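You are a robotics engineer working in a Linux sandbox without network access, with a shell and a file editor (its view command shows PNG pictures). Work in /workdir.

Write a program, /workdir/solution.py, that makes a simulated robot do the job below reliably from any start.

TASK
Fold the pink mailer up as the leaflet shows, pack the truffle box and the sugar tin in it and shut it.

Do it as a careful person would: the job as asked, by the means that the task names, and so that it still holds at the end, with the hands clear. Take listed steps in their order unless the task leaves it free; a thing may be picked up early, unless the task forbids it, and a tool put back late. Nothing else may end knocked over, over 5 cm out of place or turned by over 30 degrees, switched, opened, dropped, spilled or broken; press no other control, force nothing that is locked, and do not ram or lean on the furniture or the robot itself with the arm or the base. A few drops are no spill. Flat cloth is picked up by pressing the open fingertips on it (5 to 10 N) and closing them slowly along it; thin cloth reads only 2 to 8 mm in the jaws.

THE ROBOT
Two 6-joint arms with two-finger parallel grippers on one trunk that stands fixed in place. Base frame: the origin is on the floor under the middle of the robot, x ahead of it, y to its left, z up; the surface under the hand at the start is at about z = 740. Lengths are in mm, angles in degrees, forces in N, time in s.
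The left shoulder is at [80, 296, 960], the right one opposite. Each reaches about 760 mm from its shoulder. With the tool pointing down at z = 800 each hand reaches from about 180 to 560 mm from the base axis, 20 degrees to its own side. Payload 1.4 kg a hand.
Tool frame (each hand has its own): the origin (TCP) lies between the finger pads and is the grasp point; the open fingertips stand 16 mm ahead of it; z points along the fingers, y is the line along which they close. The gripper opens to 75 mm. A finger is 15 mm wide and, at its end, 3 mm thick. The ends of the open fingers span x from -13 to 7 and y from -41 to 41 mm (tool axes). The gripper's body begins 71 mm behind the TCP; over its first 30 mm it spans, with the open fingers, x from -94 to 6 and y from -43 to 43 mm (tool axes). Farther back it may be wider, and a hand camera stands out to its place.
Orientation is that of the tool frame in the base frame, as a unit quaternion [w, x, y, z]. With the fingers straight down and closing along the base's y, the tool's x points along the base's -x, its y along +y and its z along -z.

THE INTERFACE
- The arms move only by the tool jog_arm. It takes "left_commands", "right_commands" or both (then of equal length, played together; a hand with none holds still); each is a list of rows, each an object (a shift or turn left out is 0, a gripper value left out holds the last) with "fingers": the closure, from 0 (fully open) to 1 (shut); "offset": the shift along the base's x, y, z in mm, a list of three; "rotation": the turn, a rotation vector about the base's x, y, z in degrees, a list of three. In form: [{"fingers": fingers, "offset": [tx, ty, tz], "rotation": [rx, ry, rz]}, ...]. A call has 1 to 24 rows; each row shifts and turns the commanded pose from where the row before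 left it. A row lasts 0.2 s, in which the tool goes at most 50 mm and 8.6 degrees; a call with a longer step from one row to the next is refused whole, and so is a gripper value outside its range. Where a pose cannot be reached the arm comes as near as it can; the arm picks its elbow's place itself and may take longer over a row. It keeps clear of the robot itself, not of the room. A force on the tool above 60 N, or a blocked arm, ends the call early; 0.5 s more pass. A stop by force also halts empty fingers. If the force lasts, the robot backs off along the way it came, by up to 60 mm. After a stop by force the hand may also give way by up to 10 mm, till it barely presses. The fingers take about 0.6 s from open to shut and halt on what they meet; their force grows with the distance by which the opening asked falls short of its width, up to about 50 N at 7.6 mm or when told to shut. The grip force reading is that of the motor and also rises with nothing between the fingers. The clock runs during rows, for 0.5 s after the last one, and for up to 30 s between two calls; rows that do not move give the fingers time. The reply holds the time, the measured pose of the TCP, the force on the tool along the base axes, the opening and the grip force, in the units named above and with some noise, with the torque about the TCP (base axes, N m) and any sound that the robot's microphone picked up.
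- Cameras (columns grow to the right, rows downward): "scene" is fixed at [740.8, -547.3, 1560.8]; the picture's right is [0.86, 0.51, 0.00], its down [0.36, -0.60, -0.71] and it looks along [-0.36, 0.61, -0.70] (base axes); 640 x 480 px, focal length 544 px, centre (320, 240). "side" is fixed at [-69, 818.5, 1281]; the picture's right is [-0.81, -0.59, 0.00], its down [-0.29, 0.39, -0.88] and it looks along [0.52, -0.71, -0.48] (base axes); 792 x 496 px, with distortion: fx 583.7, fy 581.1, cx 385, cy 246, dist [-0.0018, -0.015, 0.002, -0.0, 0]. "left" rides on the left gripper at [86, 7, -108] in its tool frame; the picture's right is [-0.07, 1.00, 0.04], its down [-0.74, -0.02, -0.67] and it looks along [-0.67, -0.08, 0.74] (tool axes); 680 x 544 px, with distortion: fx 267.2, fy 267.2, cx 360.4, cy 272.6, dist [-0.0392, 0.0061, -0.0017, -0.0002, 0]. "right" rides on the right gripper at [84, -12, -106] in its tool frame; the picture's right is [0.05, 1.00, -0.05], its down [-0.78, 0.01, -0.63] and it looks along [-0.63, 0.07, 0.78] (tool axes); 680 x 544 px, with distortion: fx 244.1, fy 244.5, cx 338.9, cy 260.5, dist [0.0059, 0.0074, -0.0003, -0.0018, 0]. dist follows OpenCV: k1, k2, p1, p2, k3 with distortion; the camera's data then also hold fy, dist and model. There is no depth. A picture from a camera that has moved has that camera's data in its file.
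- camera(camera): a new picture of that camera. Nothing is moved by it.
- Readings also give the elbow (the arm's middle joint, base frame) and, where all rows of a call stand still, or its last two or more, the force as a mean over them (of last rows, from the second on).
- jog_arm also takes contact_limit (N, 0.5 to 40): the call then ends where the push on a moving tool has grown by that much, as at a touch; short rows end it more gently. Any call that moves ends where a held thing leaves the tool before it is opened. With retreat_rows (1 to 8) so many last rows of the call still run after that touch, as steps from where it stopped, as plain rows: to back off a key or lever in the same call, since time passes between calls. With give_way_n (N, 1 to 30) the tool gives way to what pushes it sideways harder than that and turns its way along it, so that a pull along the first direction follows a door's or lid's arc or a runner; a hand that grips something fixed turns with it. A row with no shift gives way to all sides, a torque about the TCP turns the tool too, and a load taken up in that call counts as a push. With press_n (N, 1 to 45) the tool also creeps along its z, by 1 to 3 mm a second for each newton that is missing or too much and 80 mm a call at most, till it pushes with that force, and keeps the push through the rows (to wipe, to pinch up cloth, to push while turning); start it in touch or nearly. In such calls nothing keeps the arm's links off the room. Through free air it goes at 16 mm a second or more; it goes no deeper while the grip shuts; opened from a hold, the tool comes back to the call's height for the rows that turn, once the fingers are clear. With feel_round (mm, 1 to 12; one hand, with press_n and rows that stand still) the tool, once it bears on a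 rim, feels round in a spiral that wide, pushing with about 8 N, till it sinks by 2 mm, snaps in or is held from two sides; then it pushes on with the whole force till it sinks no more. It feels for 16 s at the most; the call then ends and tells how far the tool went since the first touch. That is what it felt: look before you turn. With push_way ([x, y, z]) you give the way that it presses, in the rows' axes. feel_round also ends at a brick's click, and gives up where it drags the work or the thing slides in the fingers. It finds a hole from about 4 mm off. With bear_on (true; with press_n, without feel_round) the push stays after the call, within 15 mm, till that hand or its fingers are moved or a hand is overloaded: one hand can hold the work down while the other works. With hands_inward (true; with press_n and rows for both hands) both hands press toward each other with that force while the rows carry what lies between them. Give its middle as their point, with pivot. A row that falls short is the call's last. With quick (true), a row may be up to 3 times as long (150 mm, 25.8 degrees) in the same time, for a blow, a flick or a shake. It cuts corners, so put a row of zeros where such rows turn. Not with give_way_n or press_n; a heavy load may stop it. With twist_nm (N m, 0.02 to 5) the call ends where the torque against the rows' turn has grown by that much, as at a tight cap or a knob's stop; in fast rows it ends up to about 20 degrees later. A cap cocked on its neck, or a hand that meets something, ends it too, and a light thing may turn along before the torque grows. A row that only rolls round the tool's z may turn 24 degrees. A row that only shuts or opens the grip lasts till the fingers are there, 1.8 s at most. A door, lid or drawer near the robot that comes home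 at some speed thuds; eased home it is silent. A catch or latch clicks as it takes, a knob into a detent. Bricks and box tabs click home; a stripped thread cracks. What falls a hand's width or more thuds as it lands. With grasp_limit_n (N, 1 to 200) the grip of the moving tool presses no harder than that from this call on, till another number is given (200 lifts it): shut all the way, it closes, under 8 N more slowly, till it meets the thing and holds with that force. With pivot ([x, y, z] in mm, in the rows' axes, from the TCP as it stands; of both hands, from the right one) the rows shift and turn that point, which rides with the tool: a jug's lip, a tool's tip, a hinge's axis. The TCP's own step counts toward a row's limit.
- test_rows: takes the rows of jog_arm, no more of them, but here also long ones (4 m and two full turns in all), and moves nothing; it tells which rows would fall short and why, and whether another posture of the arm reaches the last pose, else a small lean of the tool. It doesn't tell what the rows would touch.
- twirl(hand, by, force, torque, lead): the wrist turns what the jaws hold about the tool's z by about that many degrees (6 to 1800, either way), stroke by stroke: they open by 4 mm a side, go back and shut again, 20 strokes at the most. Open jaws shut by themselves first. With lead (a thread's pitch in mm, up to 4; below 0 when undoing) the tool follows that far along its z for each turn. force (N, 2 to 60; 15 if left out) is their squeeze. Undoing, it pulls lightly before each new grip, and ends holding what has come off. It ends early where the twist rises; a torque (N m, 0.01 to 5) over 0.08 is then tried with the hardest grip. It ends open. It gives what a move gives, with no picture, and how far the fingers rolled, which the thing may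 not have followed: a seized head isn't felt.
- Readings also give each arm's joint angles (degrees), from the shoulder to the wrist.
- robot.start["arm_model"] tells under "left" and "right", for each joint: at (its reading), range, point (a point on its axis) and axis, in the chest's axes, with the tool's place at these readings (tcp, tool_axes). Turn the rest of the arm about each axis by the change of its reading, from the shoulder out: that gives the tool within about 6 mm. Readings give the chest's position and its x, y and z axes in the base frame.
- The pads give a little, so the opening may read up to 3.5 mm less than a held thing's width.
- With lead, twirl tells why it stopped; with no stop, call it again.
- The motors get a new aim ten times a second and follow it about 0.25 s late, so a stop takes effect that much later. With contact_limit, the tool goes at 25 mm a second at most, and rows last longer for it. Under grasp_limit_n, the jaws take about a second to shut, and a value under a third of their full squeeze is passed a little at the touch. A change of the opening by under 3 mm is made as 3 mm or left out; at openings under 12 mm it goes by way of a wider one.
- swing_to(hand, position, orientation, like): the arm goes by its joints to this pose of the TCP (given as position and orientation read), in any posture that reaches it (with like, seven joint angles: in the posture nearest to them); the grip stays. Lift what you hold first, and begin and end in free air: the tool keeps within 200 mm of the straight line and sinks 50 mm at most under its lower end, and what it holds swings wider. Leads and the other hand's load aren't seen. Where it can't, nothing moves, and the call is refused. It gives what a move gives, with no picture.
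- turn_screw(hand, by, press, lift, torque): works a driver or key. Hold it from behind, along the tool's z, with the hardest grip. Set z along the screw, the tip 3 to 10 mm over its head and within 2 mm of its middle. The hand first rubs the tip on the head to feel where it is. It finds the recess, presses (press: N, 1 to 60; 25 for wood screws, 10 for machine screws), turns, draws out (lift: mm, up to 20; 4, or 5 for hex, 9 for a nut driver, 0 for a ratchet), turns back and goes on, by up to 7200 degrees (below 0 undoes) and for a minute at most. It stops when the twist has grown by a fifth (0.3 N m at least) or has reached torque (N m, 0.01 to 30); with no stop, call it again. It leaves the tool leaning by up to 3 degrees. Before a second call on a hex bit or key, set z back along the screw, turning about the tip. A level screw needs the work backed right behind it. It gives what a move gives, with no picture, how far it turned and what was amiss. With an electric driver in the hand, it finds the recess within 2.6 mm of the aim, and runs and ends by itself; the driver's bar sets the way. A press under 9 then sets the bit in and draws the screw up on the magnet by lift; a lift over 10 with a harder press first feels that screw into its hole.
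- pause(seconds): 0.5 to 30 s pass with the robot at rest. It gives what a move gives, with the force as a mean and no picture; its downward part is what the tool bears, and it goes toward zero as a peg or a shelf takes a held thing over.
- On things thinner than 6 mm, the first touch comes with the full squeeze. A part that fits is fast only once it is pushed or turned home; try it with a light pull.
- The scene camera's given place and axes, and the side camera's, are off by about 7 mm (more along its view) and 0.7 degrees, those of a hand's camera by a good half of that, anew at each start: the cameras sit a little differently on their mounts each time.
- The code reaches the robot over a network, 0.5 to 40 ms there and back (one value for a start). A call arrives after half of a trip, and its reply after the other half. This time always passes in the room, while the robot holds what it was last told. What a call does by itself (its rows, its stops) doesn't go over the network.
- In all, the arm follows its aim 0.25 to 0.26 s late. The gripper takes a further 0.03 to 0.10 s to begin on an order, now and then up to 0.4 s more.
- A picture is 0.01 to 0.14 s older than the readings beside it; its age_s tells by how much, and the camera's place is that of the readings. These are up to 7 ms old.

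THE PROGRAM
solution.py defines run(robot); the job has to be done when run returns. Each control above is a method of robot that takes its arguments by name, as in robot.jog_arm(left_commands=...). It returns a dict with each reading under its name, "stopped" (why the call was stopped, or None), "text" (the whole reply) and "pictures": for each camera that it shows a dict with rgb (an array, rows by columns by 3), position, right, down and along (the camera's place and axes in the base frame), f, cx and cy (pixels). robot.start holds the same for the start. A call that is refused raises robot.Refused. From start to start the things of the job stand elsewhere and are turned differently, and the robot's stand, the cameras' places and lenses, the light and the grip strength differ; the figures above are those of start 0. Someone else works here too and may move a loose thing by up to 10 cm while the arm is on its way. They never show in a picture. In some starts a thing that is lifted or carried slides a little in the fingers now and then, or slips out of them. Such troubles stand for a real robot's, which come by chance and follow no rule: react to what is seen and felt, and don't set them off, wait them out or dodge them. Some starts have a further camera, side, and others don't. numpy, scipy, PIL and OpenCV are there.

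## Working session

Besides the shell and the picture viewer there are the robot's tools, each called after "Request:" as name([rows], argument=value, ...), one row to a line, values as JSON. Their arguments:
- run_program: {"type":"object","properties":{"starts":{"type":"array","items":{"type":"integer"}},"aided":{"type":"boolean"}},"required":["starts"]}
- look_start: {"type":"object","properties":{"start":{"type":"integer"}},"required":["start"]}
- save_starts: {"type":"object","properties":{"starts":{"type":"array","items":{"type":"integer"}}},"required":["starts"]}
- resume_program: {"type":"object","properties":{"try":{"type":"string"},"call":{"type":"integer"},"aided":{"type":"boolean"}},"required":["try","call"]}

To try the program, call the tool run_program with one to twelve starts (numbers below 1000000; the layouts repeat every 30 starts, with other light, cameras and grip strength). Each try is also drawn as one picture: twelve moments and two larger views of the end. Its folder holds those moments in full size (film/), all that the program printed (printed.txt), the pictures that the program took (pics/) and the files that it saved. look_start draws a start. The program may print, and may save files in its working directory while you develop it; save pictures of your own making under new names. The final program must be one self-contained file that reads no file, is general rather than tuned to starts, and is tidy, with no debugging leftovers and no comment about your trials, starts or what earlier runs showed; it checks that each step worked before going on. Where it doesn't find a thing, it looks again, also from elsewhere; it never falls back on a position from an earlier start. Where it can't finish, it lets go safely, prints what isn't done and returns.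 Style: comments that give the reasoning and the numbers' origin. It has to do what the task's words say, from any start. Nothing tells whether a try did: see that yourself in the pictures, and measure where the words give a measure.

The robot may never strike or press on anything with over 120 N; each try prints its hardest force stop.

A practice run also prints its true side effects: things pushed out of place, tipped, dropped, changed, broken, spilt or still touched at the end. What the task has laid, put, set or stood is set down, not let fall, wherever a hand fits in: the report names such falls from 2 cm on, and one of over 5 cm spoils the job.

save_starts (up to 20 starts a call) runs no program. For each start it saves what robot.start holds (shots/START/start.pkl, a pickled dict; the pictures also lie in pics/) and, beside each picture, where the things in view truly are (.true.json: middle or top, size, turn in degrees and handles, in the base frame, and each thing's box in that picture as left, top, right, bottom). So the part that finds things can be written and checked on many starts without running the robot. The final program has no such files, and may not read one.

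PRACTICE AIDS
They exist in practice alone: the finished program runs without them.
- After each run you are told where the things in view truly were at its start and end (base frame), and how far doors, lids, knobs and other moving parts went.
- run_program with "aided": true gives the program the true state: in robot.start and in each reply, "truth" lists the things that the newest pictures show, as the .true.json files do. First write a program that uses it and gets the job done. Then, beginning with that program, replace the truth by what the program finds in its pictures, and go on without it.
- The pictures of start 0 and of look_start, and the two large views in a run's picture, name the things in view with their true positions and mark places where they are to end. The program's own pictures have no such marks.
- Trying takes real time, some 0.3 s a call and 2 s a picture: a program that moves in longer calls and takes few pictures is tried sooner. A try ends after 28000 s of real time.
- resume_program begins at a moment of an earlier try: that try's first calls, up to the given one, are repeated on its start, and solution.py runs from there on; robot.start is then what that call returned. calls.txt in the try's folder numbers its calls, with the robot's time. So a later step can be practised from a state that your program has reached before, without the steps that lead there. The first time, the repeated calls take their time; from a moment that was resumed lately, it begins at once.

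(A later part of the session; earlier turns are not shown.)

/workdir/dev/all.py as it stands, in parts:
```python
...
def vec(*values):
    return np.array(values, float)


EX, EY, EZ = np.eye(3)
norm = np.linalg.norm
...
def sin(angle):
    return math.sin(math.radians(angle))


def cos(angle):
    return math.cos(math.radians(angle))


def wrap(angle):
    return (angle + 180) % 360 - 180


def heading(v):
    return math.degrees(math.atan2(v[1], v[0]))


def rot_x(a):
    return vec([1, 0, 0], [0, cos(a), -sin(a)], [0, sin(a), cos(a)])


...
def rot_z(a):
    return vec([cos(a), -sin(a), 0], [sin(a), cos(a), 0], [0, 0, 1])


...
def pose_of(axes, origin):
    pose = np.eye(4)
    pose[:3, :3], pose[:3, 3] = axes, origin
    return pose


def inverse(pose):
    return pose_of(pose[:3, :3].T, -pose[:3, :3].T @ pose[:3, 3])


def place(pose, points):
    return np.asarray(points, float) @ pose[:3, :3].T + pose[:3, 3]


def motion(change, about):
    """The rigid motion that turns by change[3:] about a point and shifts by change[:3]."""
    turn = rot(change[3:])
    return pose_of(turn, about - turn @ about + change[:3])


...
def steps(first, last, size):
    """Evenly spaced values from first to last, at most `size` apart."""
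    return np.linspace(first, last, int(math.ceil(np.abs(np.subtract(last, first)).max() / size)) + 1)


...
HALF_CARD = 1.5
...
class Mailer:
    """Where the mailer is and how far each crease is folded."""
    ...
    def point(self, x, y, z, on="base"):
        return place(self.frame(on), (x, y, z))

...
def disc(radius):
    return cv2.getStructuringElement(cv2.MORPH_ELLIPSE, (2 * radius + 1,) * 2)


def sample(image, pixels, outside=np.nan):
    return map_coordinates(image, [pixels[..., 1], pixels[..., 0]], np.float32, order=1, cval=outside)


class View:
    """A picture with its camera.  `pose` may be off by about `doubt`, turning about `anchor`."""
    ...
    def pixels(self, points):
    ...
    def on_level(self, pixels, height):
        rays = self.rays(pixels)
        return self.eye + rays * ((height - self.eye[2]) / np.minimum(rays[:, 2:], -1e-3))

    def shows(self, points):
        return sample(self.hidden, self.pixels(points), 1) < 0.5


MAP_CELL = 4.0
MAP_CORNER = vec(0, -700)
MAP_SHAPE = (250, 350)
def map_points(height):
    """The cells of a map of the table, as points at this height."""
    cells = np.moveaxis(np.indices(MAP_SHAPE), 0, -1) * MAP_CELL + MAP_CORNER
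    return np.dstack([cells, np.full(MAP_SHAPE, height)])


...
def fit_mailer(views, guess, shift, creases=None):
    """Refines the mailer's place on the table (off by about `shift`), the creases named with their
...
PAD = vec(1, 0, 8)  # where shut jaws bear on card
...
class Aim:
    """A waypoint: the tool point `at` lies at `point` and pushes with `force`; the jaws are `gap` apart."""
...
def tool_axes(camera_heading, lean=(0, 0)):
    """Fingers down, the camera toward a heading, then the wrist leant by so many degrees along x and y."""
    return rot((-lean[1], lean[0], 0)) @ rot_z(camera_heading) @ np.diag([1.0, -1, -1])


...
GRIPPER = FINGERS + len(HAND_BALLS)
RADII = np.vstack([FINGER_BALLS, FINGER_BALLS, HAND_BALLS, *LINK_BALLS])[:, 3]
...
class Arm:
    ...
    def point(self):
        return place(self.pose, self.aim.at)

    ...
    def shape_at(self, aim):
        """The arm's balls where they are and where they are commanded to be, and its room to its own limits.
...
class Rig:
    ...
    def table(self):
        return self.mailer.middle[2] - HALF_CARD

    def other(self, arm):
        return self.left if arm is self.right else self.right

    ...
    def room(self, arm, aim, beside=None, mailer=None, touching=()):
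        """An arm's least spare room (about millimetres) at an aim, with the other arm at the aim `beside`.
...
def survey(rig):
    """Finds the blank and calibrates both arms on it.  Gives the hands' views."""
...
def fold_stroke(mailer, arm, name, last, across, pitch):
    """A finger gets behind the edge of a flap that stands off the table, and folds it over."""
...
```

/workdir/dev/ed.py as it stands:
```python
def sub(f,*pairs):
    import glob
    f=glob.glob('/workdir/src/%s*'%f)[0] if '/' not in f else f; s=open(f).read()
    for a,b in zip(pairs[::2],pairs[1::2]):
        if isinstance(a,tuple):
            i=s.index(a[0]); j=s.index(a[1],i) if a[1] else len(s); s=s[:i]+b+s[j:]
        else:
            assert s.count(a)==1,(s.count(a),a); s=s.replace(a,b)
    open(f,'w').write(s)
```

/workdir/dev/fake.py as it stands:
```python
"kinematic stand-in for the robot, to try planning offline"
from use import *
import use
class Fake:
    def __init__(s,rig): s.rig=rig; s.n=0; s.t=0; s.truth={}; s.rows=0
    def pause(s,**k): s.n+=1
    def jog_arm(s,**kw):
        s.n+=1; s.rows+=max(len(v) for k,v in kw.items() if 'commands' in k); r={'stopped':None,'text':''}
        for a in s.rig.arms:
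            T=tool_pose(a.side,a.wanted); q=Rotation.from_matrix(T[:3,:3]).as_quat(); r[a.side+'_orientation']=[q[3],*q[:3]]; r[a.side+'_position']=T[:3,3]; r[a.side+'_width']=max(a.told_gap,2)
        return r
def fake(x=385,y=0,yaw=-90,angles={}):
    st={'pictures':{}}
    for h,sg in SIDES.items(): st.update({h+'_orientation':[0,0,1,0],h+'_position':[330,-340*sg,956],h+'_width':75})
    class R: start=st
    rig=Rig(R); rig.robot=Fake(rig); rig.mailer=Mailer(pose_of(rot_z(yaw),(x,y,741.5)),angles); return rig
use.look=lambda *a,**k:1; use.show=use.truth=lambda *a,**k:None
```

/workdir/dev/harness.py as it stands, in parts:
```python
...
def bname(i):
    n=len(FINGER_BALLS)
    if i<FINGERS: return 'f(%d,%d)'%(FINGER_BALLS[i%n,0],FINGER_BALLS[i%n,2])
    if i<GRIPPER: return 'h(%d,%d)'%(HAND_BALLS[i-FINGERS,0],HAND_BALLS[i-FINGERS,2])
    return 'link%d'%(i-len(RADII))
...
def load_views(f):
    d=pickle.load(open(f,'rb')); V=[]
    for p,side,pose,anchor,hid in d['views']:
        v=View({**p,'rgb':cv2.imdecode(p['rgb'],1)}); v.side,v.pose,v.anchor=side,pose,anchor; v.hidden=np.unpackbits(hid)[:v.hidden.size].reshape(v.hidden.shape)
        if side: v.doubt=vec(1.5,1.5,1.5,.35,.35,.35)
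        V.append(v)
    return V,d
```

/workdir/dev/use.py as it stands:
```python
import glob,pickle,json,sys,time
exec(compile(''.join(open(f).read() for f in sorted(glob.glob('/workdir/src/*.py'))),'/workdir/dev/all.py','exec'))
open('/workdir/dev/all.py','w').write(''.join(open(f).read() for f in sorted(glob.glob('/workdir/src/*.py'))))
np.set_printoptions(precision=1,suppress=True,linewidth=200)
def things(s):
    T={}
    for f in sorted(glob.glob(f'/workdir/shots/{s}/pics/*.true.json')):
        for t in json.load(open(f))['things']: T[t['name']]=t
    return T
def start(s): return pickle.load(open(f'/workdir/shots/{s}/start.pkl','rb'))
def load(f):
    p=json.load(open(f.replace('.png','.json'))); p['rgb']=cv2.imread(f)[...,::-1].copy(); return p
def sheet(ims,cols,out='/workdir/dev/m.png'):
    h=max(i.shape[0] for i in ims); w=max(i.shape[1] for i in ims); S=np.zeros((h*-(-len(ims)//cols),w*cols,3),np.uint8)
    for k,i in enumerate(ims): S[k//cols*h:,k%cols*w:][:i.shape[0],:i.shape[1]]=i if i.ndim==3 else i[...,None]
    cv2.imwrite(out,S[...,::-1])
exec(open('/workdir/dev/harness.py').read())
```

View /workdir/dev/m.png

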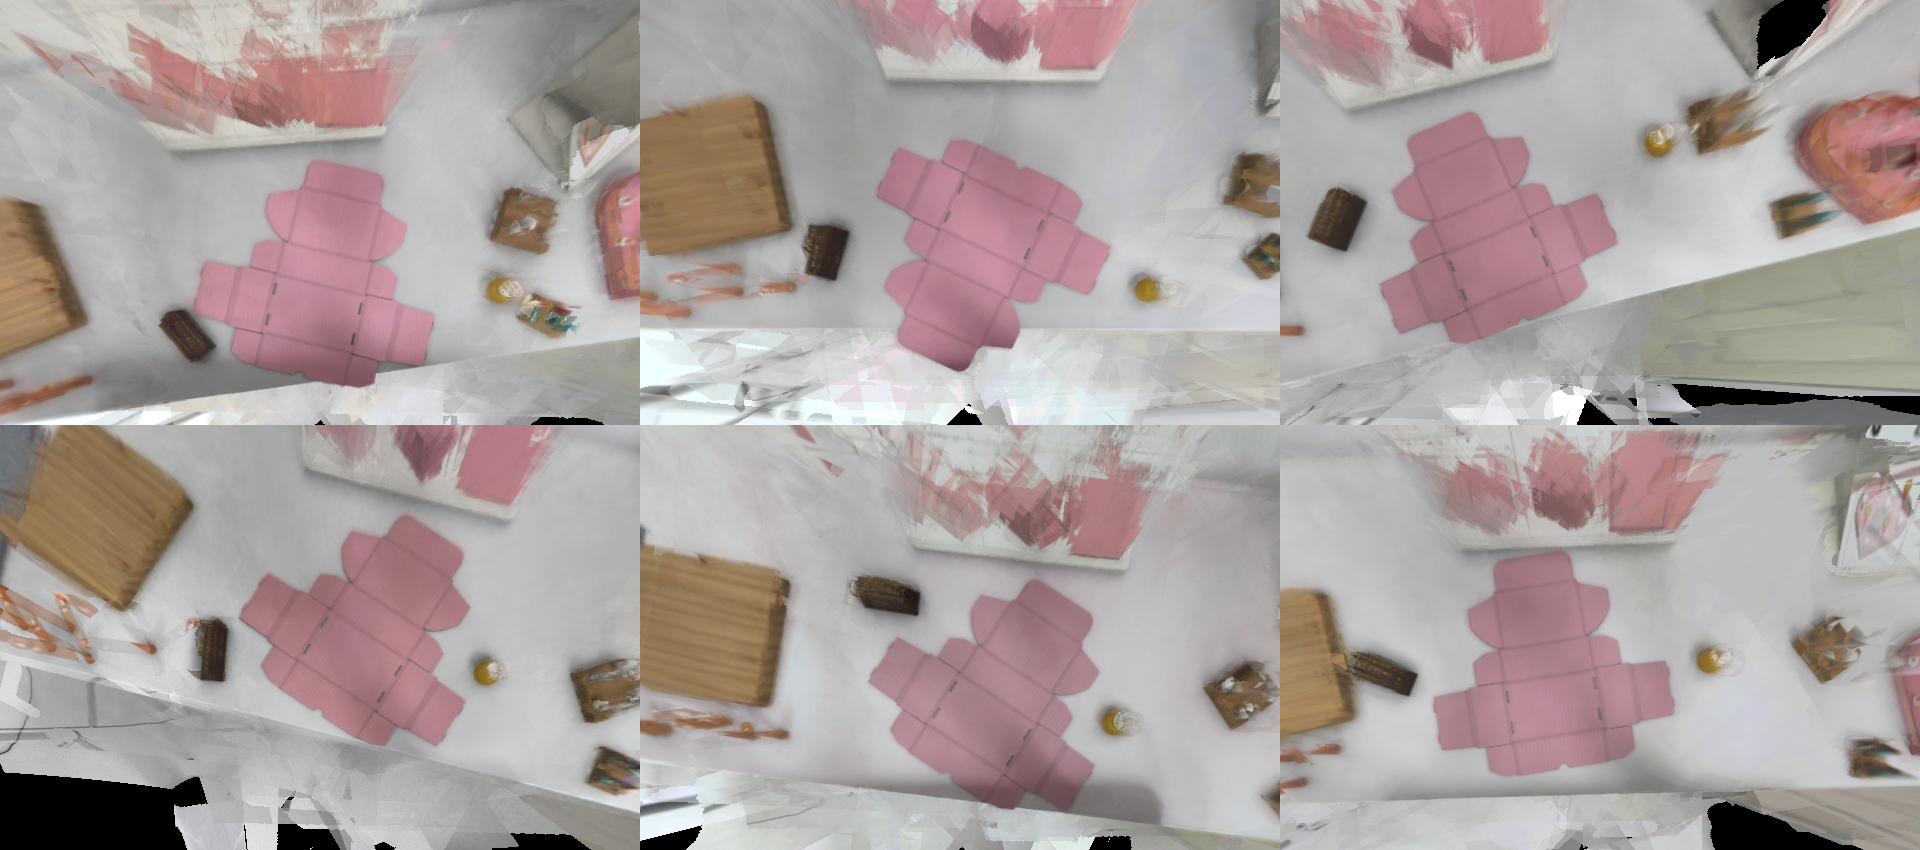

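```bash
cd /workdir/dev; cat > t.py <<'E'
from use import *
print({(n,things(s)[n].get('tilt')) for s in range(30) for n in ('truffle box','sugar tin')})
for n in ('truffle box','sugar tin'): S=np.array([things(s)[n]['size'] for s in range(30)]); print(S.min(0),S.max(0),S.mean(0),S.std(0))
ims=[]
for s in (4,5,13,19,22,27):
    V,d=load_views(f'../runs/086_start{s}/survey.pkl'); T=things(s); off=d['pose'][:3,3]-T['pink mailer']['centre']
    for n,side in (('truffle box','left'),('sugar tin','right')):
        c=off+T[n]['centre']; ok=[v for v in V if v.side in(side,None) and (abs(v.pixels(c)-v.centre)<v.centre-25).all()]
        pick=([v for v in ok if v.side][::-1]*4)[:4]+([v for v in ok if not v.side]*2)[:2]
        for v in (pick+pick)[:6]:
            r=int(85*v.focal[0]/norm(c-v.eye)); ims.append(cv2.resize(cv2.getRectSubPix(np.clip(v.rgb*190,0,255).astype(np.uint8),(2*r,2*r),tuple(v.pixels(c))),(150,150)))
sheet(ims,12)
E
python -W ignore t.py
```

```text
{('sugar tin', 0), ('truffle box', 0)}
[97. 43. 20.] [113.  50.  24.] [104.6  45.8  21.7] [5.3 2.3 1. ]
[49. 49. 18.] [57. 57. 21.] [52.2 52.2 19. ] [2.7 2.7 0.9]
```

View /workdir/dev/m.png

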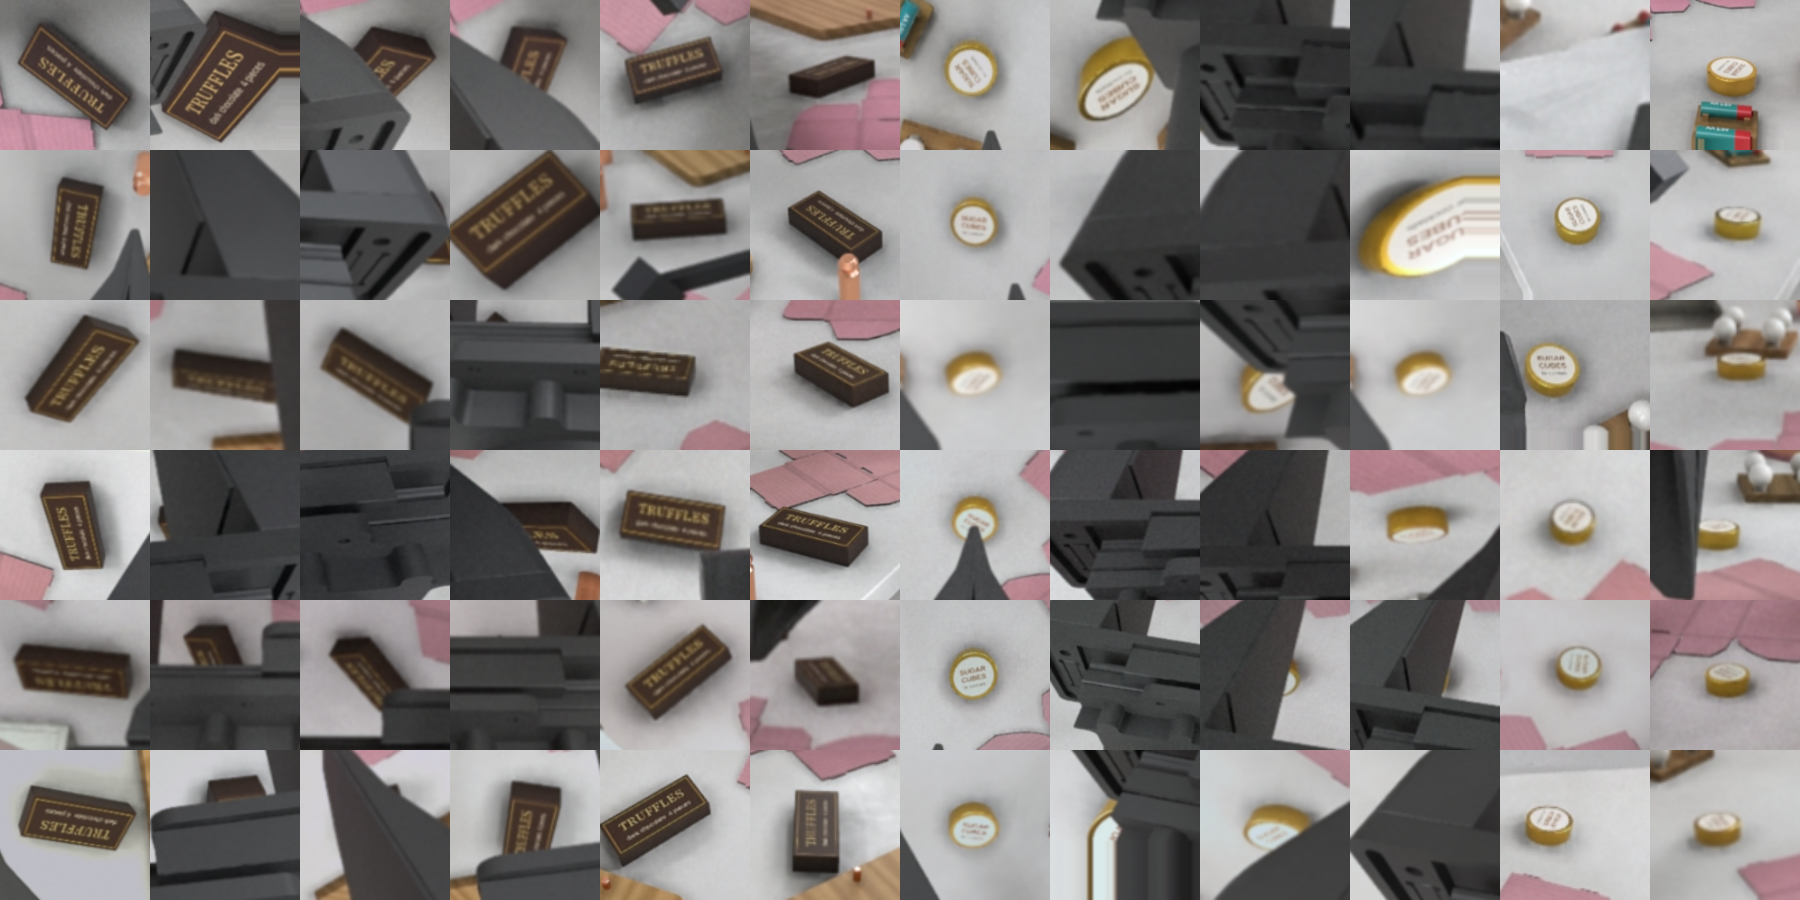

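```bash
cd /workdir/dev; cat > t.py <<'E'
import sys; sys.argv=sys.argv[:1]
from feas import *
rig=fake(418,0,-90,T); L,R=rig.arms; M=rig.mailer
def ax(h,pitch,tilt): return M.axes@rot_z(h)@rot_x(tilt)@tool_axes(0,(pitch,0))
def r(arm,p,axes,gap): return int(rig.room(arm,Aim(M.point(*p),axes,gap,PAD)))
print('box Y=9/20: pitch rows; tilt 0,-8,-16')
for pitch in (0,8,16,24,32,40): print(pitch,[[r(L,(-15,y,13),ax(180,pitch,t),56) for t in (0,-8,-16)] for y in (2,10,20)])
print('push closed at Y=-24 / 8')
for h,pitch,t in ((180,15,-10),(180,15,-18),(180,25,-15),(-90,15,0),(-90,22,0),(-90,30,0)): print(h,pitch,t,[r(L,(-15,y,18),ax(h,pitch,t),0 if h==180 else 50) for y in (-28,-20,8)])
print('tin: heading rows; pitch 0..32')
for x in (20,32,44):
  for h in (-90,-70,-50,-30): print(x,h,[r(R,(x,-25,12),ax(h,p,0),62) for p in (0,8,16,24,32)])
E
python -W ignore t.py
```

```text
box Y=9/20: pitch rows; tilt 0,-8,-16
0 [[-27, -3, -22], [-36, -10, -6], [-32, -20, 3]]
8 [[-29, -1, -16], [-35, -10, -4], [-32, -20, 6]]
16 [[-30, -2, -11], [-34, -10, 2], [-33, -21, 6]]
24 [[-31, -3, -6], [-33, -11, 5], [-34, -22, 5]]
32 [[-31, -4, -6], [-32, -12, 5], [-34, -23, 4]]
40 [[-31, -5, -4], [-32, -13, 5], [-34, -24, 2]]
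push closed at Y=-24 / 8
180 15 -10 [0, 3, -1]
180 15 -18 [-15, 0, 3]
180 25 -15 [-9, -2, 6]
-90 15 0 [4, -4, -34]
-90 22 0 [8, 13, -31]
-90 30 0 [-7, 4, -4]
tin: heading rows; pitch 0..32
20 -90 [-34, -23, 3, 3, -5]
20 -70 [-30, -28, -6, -17, -21]
20 -50 [-35, -29, -23, -18, -15]
20 -30 [-23, -19, -13, -11, -11]
32 -90 [-35, -24, 0, 0, -5]
32 -70 [-31, -28, -6, -17, -21]
32 -50 [-34, -29, -23, -18, -15]
32 -30 [-24, -19, -13, -11, -11]
44 -90 [-35, -25, -23, -24, -24]
44 -70 [-32, -28, -23, -21, -23]
44 -50 [-33, -29, -23, -23, -23]
44 -30 [-25, -19, -13, -13, -23]
```

```bash
cd /workdir/dev
cat > t.py <<'E'
import sys; sys.argv=sys.argv[:1]
from feas import *
rig=fake(335,0,-90,{'front wall':22}); L,R=rig.arms; M=rig.mailer
for pitch in (20,35,5):
    st=fold_stroke(M,R,'front wall',154,50,pitch); r=[int(rig.room(R,a,None,s,['front wall'])) for a,s in st]; k=int(np.argmin(r)); c=R.shape_at(st[k][0])[1]
    print(pitch,r[:12],bname((c[:GRIPPER,0]-RADII[:GRIPPER]).argmin()))
E
python -W ignore t.py; export OMP_NUM_THREADS=1; python feas.py 345,420,455 -40,0,40 -100,-90 'fs fe ch'
```

```text
20 [-23, -23, -14, -10, -4, 2, 9, 16, 23, 31, 38, 44] h(-44,-166)
35 [-33, -33, -24, -20, -14, -7, 0, 6, 13, 21, 27, 33] h(-44,-166)
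5 [-14, -14, -5, 0, 5, 12, 19, 27, 34, 42, 49, 52] h(-44,-166)
               fs fe ch
345  -40 -100  ## #+ +.
420  -40 -100  +# ## ++
455  -40 -100  -# ++ +.
345    0 -100  +# #. +.
420    0 -100  -+ #. ++
455    0 -100  -# #. ++
345   40 -100  +# #. +.
420   40 -100  .+ #. ++
455   40 -100  .# #. ++
345  -40  -90  #+ .# -.
420  -40  -90  ## +# ++
455  -40  -90  #+ .# ++
345    0  -90  ## ## ..
420    0  -90  ## ## ++
455    0  -90  ## ## ++
345   40  -90  +# #. .-
420   40  -90  ## #+ ++
455   40  -90  +# #. ++
80 s
```

```bash
cd /workdir/dev; cat > ../src/f_table.py <<'E'
# ------------------------------------------------------------------------------------------------
# Seeing the goods, and what else is on the table.
# ------------------------------------------------------------------------------------------------

BOX, TIN = "truffle box", "sugar tin"
USUAL_SIZE = {BOX: vec(105, 46, 22), TIN: vec(52.5, 52.5, 19)}  # from pictures; they vary by up to 9 %
COMPASS = vec(*((cos(angle), sin(angle)) for angle in range(0, 360, 15)))


class Good:
    """The box or the tin, with its frame in the middle of its underside."""

    def __init__(self, name, size, pose):
        self.name, self.size, self.pose = name, size, pose
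        rim = (COMPASS if name == TIN else COMPASS / np.abs(COMPASS).max(1, keepdims=True)) * size[:2] / 2
        self.corners = place(pose, [(*point, z) for z in (0, size[2]) for point in rim])
        self.middle = place(pose, size[2] / 2 * EZ)

    def carried(self, change):
        return Good(self.name, self.size, change @ self.pose)


def blobs(view, name):
    """Outlines of what is dark brown, for the box, or golden, for the tin."""
    red, green, blue = np.moveaxis(view.rgb, -1, 0)
    if name == BOX:
        mask = (red < 0.66) & (red > 1.06 * blue + 0.025) & (green > 0.94 * blue) & (red > 1.04 * green)
    else:
        mask = (red > 0.4) & (blue < 0.76 * green) & (green > 0.55 * red) & (green < 1.02 * red)
    mask = cv2.morphologyEx(cv2.medianBlur(mask.astype(np.uint8), 3), cv2.MORPH_CLOSE, disc(2))
    outlines = cv2.findContours(mask, cv2.RETR_EXTERNAL, cv2.CHAIN_APPROX_SIMPLE)[0]
    if name == BOX:  # Thin lines of that colour run along the card's edges.
        mask = cv2.morphologyEx(cv2.drawContours(mask, outlines, -1, 1, -1), cv2.MORPH_OPEN, disc(3))
        outlines = cv2.findContours(mask, cv2.RETR_EXTERNAL, cv2.CHAIN_APPROX_SIMPLE)[0]
    return [outline[:, 0] for outline in outlines if cv2.contourArea(outline) > 25]


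def fit_good(view, outline, guess, doubt):
    """Shifts, turns and scales a good, each by about its doubt, to fit an outline.
    Gives the good and its miss as a share of the outline's size."""
    def changed(x):
        return Good(guess.name, guess.size * (1 + x[6] * doubt[6]), guess.pose @ motion(x[:6] * doubt[:6], np.zeros(3)))

    seen = (outline @ COMPASS.T).max(0) + 0.5
    fit = least_squares(lambda x: np.r_[(view.pixels(changed(x).corners) @ COMPASS.T).max(0) - seen, x],
                        np.zeros(7), max_nfev=12)
    return changed(fit.x), norm(fit.fun[:-7]) / math.sqrt(len(COMPASS)) / seen.mean()


def sightings(view, name, level):
    """What could be this good in a view, lying at this height, each with its miss.  The box may lie on its side."""
    for outline in blobs(view, name):
        on_top = view.on_level(outline, level + USUAL_SIZE[name][2] / 2)
        middle, sides, yaw = cv2.minAreaRect(on_top[:, :2].astype(np.float32))
        if 0.7 < max(sides) / USUAL_SIZE[name][0] < 2.2 and min(sides) > 18 and 150 < middle[0] < 900:
            pose = pose_of(rot_z(yaw + 90 * (sides[1] > sides[0])), (*middle, level))
            for size in [USUAL_SIZE[name], USUAL_SIZE[name][[0, 2, 1]]][:1 + (name == BOX)]:
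                good, miss = fit_good(view, outline, Good(name, size, pose), vec(20, 20, 0.01, 0.01, 0.01, 20, 0.1))
                if miss < 0.06 and 0.86 < good.size[0] / size[0] < 1.16:
                    yield good, miss
                    break


def find_good(views, name, level):
    """The sighting that most views agree with, or None.  A near view and a close fit count most."""
    found = [(good, 1 / ((miss + 0.02) * norm(view.eye - good.middle)))
             for view in views for good, miss in sightings(view, name, level)]
    scores = [own + sum(weight for other, weight in found if norm(other.middle - good.middle) < 20) for good, own in found]
    return found[int(np.argmax(scores))][0] if found else None


class Surroundings:
    """The table's front edge and the things that stand on it, other than the mailer and the goods.  Only what
    lies in the table's plane comes out in the same place when all views are projected on it."""

    def __init__(self, views, mailer, goods):
        points = map_points(mailer.middle[2] - HALF_CARD)
        bare = mailer.distance(points.reshape(-1, 3)).reshape(MAP_SHAPE) > 10
        layers = []
        for view in views:
            hidden, pixels = view.hidden.copy(), view.pixels(points)
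            for good in goods:
                cv2.fillConvexPoly(hidden, cv2.convexHull(view.pixels(1.4 * good.corners - 0.4 * good.middle).astype(int)), 1)
            rgb = np.dstack([sample(channel, pixels) for channel in np.moveaxis(view.rgb, -1, 0)])
            rgb[(sample(hidden, pixels, 1) > 0.5) | ~bare] = np.nan
            layers.append([np.ptp(rgb, axis=-1) / rgb.max(-1), *np.gradient(np.log(rgb[..., 1]))])
        colourful, *slopes = np.ma.median(np.ma.masked_invalid(layers), 0).filled(0)

        # The leaflet's white foot is only an edge, but near its coloured drawings; a shadow's edge is not.
        things = cv2.morphologyEx((colourful > 0.25).astype(np.uint8), cv2.MORPH_OPEN, disc(1))
        edges = np.hypot(*slopes) > 0.05
        self.edge, self.inward = self.front_edge(points, np.dstack(slopes) * (cv2.dilate(things, disc(2)) == 0)[..., None])
        things *= self.inside(points) > 8
        things |= edges & (cv2.dilate(things, disc(20)) > 0) & (self.inside(points) > 16)
        self.clear = cv2.distanceTransform(1 - things, cv2.DIST_L2, 5) * MAP_CELL

    @staticmethod
    def front_edge(points, slopes):
        """The straight line across the robot's front along which brightness changes most."""
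        best = (-1, None, None)
        for angle in steps(-36, 36, 0.4):
            inward = vec(cos(angle), sin(angle), 0)
            across = np.abs(slopes @ inward[:2]) - np.abs(slopes @ vec(-inward[1], inward[0]))
            votes, lines = np.histogram(points @ inward / inward[0], 90, (100, 460), weights=np.clip(across, -0.02, 0.02))
            best = max(best, (votes.max(), lines[votes.argmax() + 1] * inward[0], inward), key=lambda entry: entry[0])
        return best[1:]

    def inside(self, points):
        """How far points lie behind the table's front edge."""
        return points @ self.inward - self.edge

    def distance(self, points):
        """How far points are from the nearest thing, seen from above."""
        return sample(self.clear, ((points[..., :2] - MAP_CORNER) / MAP_CELL)[..., ::-1], 100) - MAP_CELL


E
cat > t.py <<'E'
from use import *
ims=[]
for s in (4,5,13,19,22,27):
    V,d=load_views(f'../runs/086_start{s}/survey.pkl'); M=Mailer(d['pose']); T=things(s); t=time.time()
    for v in V:
        if not v.side: v.doubt=v.doubt*2; sh=[fit_mailer([v],M,.01)[1] for _ in range(2)]
    W=M.pose@inverse(pose_of(rot_z(T['pink mailer']['yaw']),T['pink mailer']['centre'])); G=[]
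    for n in (BOX,TIN):
        c=place(W,T[n]['centre']); al=[(g,m) for v in V for g,m in sightings(v,n,M.middle[2]-1.5)]
        g=find_good(V,n,M.middle[2]-1.5); G.append(g)
        print(s,n[:5],g.middle-c,g.size-T[n]['size'],'%.1f'%(wrap(2*(heading((inverse(W)@g.pose)[:,0])-T[n]['yaw']))/2),[(int(norm(g.middle-c)),int(m*1000)) for g,m in al])
    t1=time.time(); S=Surroundings(V,M,G); print('   %.1f %.1f s'%(t1-t,time.time()-t1),'edge',int(S.edge/S.inward[0]),int(heading(S.inward)))
    X,Y=np.meshgrid(np.arange(950,100,-2.5),np.arange(640,-640,-2.5),indexing='ij'); P=np.dstack([X,Y,0*X+M.middle[2]-1.5]); L=[]
    for v in V:
        px=v.pixels(P).astype(np.float32); im=cv2.remap(v.rgb,px[...,0],px[...,1],1); im[~v.shows(P)]=np.nan; L.append(im)
    im=np.clip(np.nan_to_num(np.nanmedian(L,0))*190,0,255).astype(np.uint8); im[S.distance(P)<-1]=(0,0,255); im[abs(S.inside(P))<1.5]=(0,255,0); ims.append(im)
sheet(ims,3)
E
python -W ignore t.py
```

```text
4 truff [ 0.7 -0.1 -0.6] [-3.3 -1.5 -1.2] 0.2 [(2, 21), (3, 49), (6, 21), (5, 36), (2, 19), (0, 20), (2, 44), (4, 16)]
4 sugar [ 0.6 -3.4  0.3] [-0.8 -0.8 -0.4] -36.6 [(1, 14), (1, 57), (3, 20), (2, 36)]
   2.2 1.5 s edge 188 8
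5 truff [ 3.3 -0.7 -1.3] [-5.2 -2.2 -1.5] 0.7 [(3, 16), (25, 58), (3, 18), (6, 44), (6, 39)]
5 sugar [-2.8 -0.8 -0.6] [ 0.2  0.2 -2.2] -10.2 [(3, 16), (2, 37)]
   3.0 1.5 s edge 296 0
13 truff [ 0.7  0.9 -0.5] [-3.6 -1.8 -0.9] -0.8 [(4, 35), (12, 40), (13, 42), (5, 29), (4, 23), (9, 38), (6, 18), (4, 19), (1, 14), (4, 28), (3, 6)]
13 sugar [-4.  -0.6  0.9] [-2.  -2.   0.8] 0.4 [(4, 21), (2, 21)]
   2.0 1.3 s edge 340 14
19 truff [ 1.1 -1.3 -0.7] [-4.9 -1.8 -0.4] 0.2 [(739, 47), (1, 12), (6, 44), (3, 23), (3, 12)]
19 sugar [-2.2  0.8 -0.4] [ 0.4  0.4 -1.7] -15.7 [(2, 54), (3, 52), (2, 10), (2, 12), (2, 54), (2, 44), (3, 34)]
   2.9 1.5 s edge 336 -14
22 truff [0.5 1.3 0.3] [-2.2 -1.  -0.5] 0.3 [(1, 11), (701, 58), (350, 56), (298, 45), (4, 14), (478, 58), (4, 11), (7, 21), (4, 13), (3, 13), (5, 9), (4, 15), (2, 12), (2, 22), (5, 28)]
22 sugar [ 0.7 -2.1  0.4] [-1.1 -1.1 -1.3] -49.5 [(2, 13)]
   3.4 1.4 s edge 204 -7
27 truff [-1.8 -0.3  0.8] [-3.5 -1.9  0.5] 0.6 [(3, 57), (1, 14), (1, 13), (0, 26)]Traceback (most recent call last):
  File "/workdir/dev/t.py", line 11, in <module>
    print(s,n[:5],g.middle-c,g.size-T[n]['size'],'%.1f'%(wrap(2*(heading((inverse(W)@g.pose)[:,0])-T[n]['yaw']))/2),[(int(norm(g.middle-c)),int(m*1000)) for g,m in al])
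                  ^^^^^^^^
AttributeError: 'NoneType' object has no attribute 'middle'
```

View /workdir/dev/m.png

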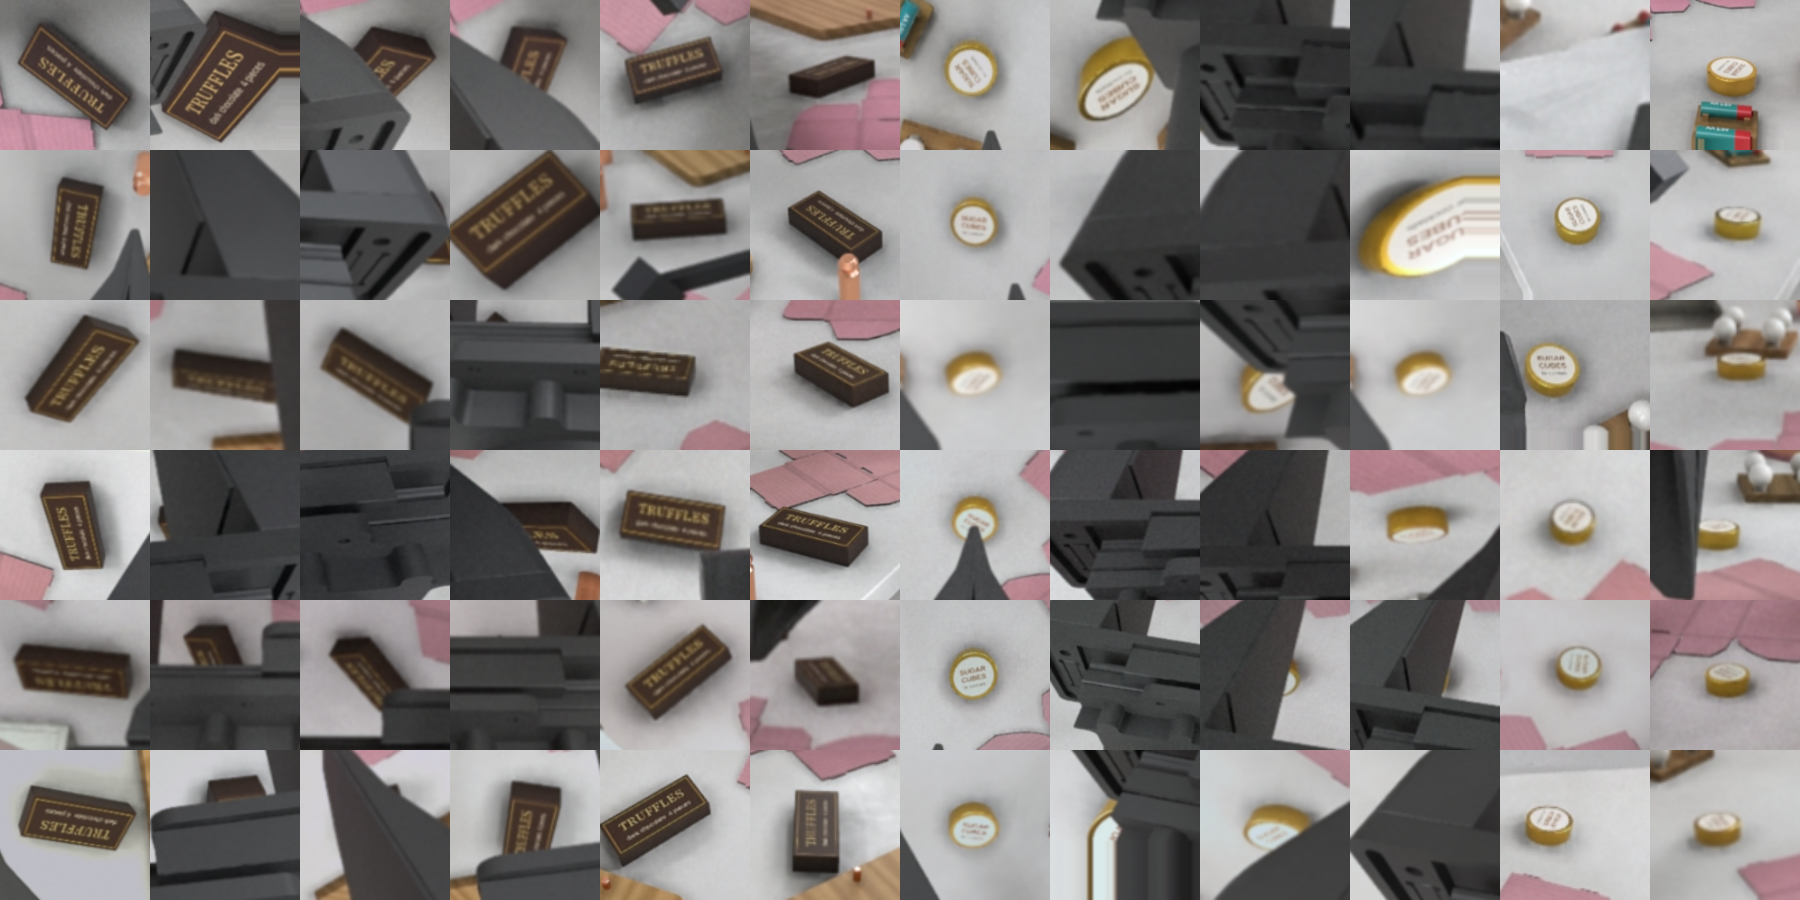

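```bash
cd /workdir/dev; cat > p.py <<'E'
from ed import sub
sub('f_',('def blobs','def fit_good'),'''def outlines_of(mask):
    outlines = cv2.findContours(mask, cv2.RETR_EXTERNAL, cv2.CHAIN_APPROX_SIMPLE)[0]
    return [outline[:, 0] for outline in outlines if cv2.contourArea(outline) > 25]


def blobs(view, name):
    """Outlines of what is dark brown, for the box, or golden, for the tin."""
    red, green, blue = np.moveaxis(view.rgb, -1, 0)
    if name == BOX:
        brown = (red < 0.68) & (red > 1.06 * blue + 0.025) & (green > 0.94 * blue) & (red > 1.04 * green)
        mask = cv2.morphologyEx(cv2.medianBlur(brown.astype(np.uint8), 3), cv2.MORPH_CLOSE, disc(2))
        # Thin lines of that colour also run along the card's edges.
        return outlines_of(cv2.morphologyEx(cv2.drawContours(mask, outlines_of(mask), -1, 1, -1), cv2.MORPH_OPEN, disc(3)))
    # The rim behind the white label is thin and pale: it counts where it joins strong gold.
    yellowness = (1 - blue / green) * (red > 0.4) * (green > 0.55 * red) * (green < 1.02 * red)
    labels = cv2.connectedComponents(cv2.morphologyEx((yellowness > 0.1).astype(np.uint8), cv2.MORPH_CLOSE, disc(1)))[1]
    return outlines_of(np.isin(labels, np.unique(labels[yellowness > 0.33])).astype(np.uint8))


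''','if miss < 0.06','if miss < 0.05')
E
python p.py; python -W ignore t.py | grep -v truff
cat > t2.py <<'E'
from use import *
for s in range(30):
    T=things(s); P=start(s)['pictures']; V={k:View(p) for k,p in P.items()}; z=T['pink mailer']['centre'][2]-1.5
    print(s,*[' '.join('%s%d/%d'%(k[:2],norm(g.middle-T[n]['centre']),m*1000) for k,v in V.items() for g,m in sightings(v,n,z))+' |' for n in (BOX,TIN)])
E
python -W ignore t2.py
```

```text
4 sugar [ 0.3 -3.4  0.8] [1.7 1.7 0.5] -35.8 [(1, 12), (1, 23), (0, 33), (3, 17), (1, 8)]
   2.2 1.5 s edge 188 8
5 sugar [-2.3 -0.3 -0.2] [ 2.5  2.5 -1.3] 42.8 [(2, 26), (2, 30), (2, 12), (2, 12), (2, 10), (4, 38)]
   2.8 1.4 s edge 296 0
13 sugar [-3.9 -0.3  1.1] [-0.7 -0.7  1.3] -7.2 [(4, 11), (3, 26), (2, 20)]
   2.5 1.3 s edge 340 14
19 sugar [-2.   0.4 -0.3] [ 1.   1.  -1.5] 16.4 [(1, 11), (2, 28), (1, 7), (2, 7), (2, 11), (1, 16), (1, 20), (2, 18)]
   2.8 1.4 s edge 336 -14
22 sugar [ 0.4 -2.1  0.7] [ 0.8  0.8 -0.6] -49.6 [(1, 40), (1, 14), (2, 9), (2, 11), (1, 48), (1, 22)]
   3.9 1.5 s edge 204 -7
27 sugar [-3.9 -3.8  0.8] [0.2 0.2 0.5] -84.6 [(2, 46), (2, 36), (5, 20), (1, 31), (2, 35)]
   2.2 1.4 s edge 212 1
0 le14/19 si4/16 | sc7/21 le52/46 |
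1 sc5/14 le26/31 | ri20/12 le43/44 si7/12 |
2 sc22/16 le6/22 | sc21/22 le6/34 si13/15 |
3 sc34/36 | sc23/17 si9/12 |
4 sc10/39 ri20/21 si9/16 | ri26/20 si9/8 |
5 ri20/25 le25/17 si11/36 | sc8/11 ri9/18 le22/45 si10/38 |
6 le16/8 si4/20 | sc4/26 le7/19 |
7 sc14/20 si25/30 | le41/21 si33/32 |
8 le44/32 si9/16 | sc6/16 ri15/17 si4/24 |
9 le18/26 | ri8/14 |
10 sc18/20 ri43/20 | ri14/17 si15/23 |
11 sc12/20 si8/23 | sc9/15 si15/33 |
12 sc17/23 le21/10 si15/23 | sc12/15 ri14/16 le29/48 |
13 sc30/30 si8/8 si767/42 | ri59/39 |
14 le8/22 | sc8/19 ri20/25 le37/43 si8/14 |
15 sc5/21 le92/44 si12/15 | si3/13 |
16 le1/10 si6/15 | le11/46 si11/45 |
17 sc7/22 le25/20 si4/18 | sc7/49 ri43/39 si2/16 |
18 sc31/22 le53/26 si7/27 | sc11/15 le78/37 si6/31 |
19 sc15/25 ri52/25 si9/15 | le23/12 si31/32 |
20 sc17/17 le12/11 si2/15 | ri19/17 si8/30 |
21 ri15/24 | sc8/22 ri25/25 si7/36 |
22 sc7/19 si20/27 | ri7/11 si15/22 |
23 sc6/20 si9/31 | ri17/18 si7/11 |
24 le19/17 si8/28 |  |
25 sc20/9 si18/15 | sc17/46 ri22/20 le3/17 si9/24 |
26 sc21/31 le16/12 si7/19 | sc10/17 le17/31 |
27 sc11/14 le30/12 si9/27 | ri14/17 si15/38 |
28 sc3/20 | ri38/23 si7/15 |
29 si17/18 | ri10/29 le24/24 |
```

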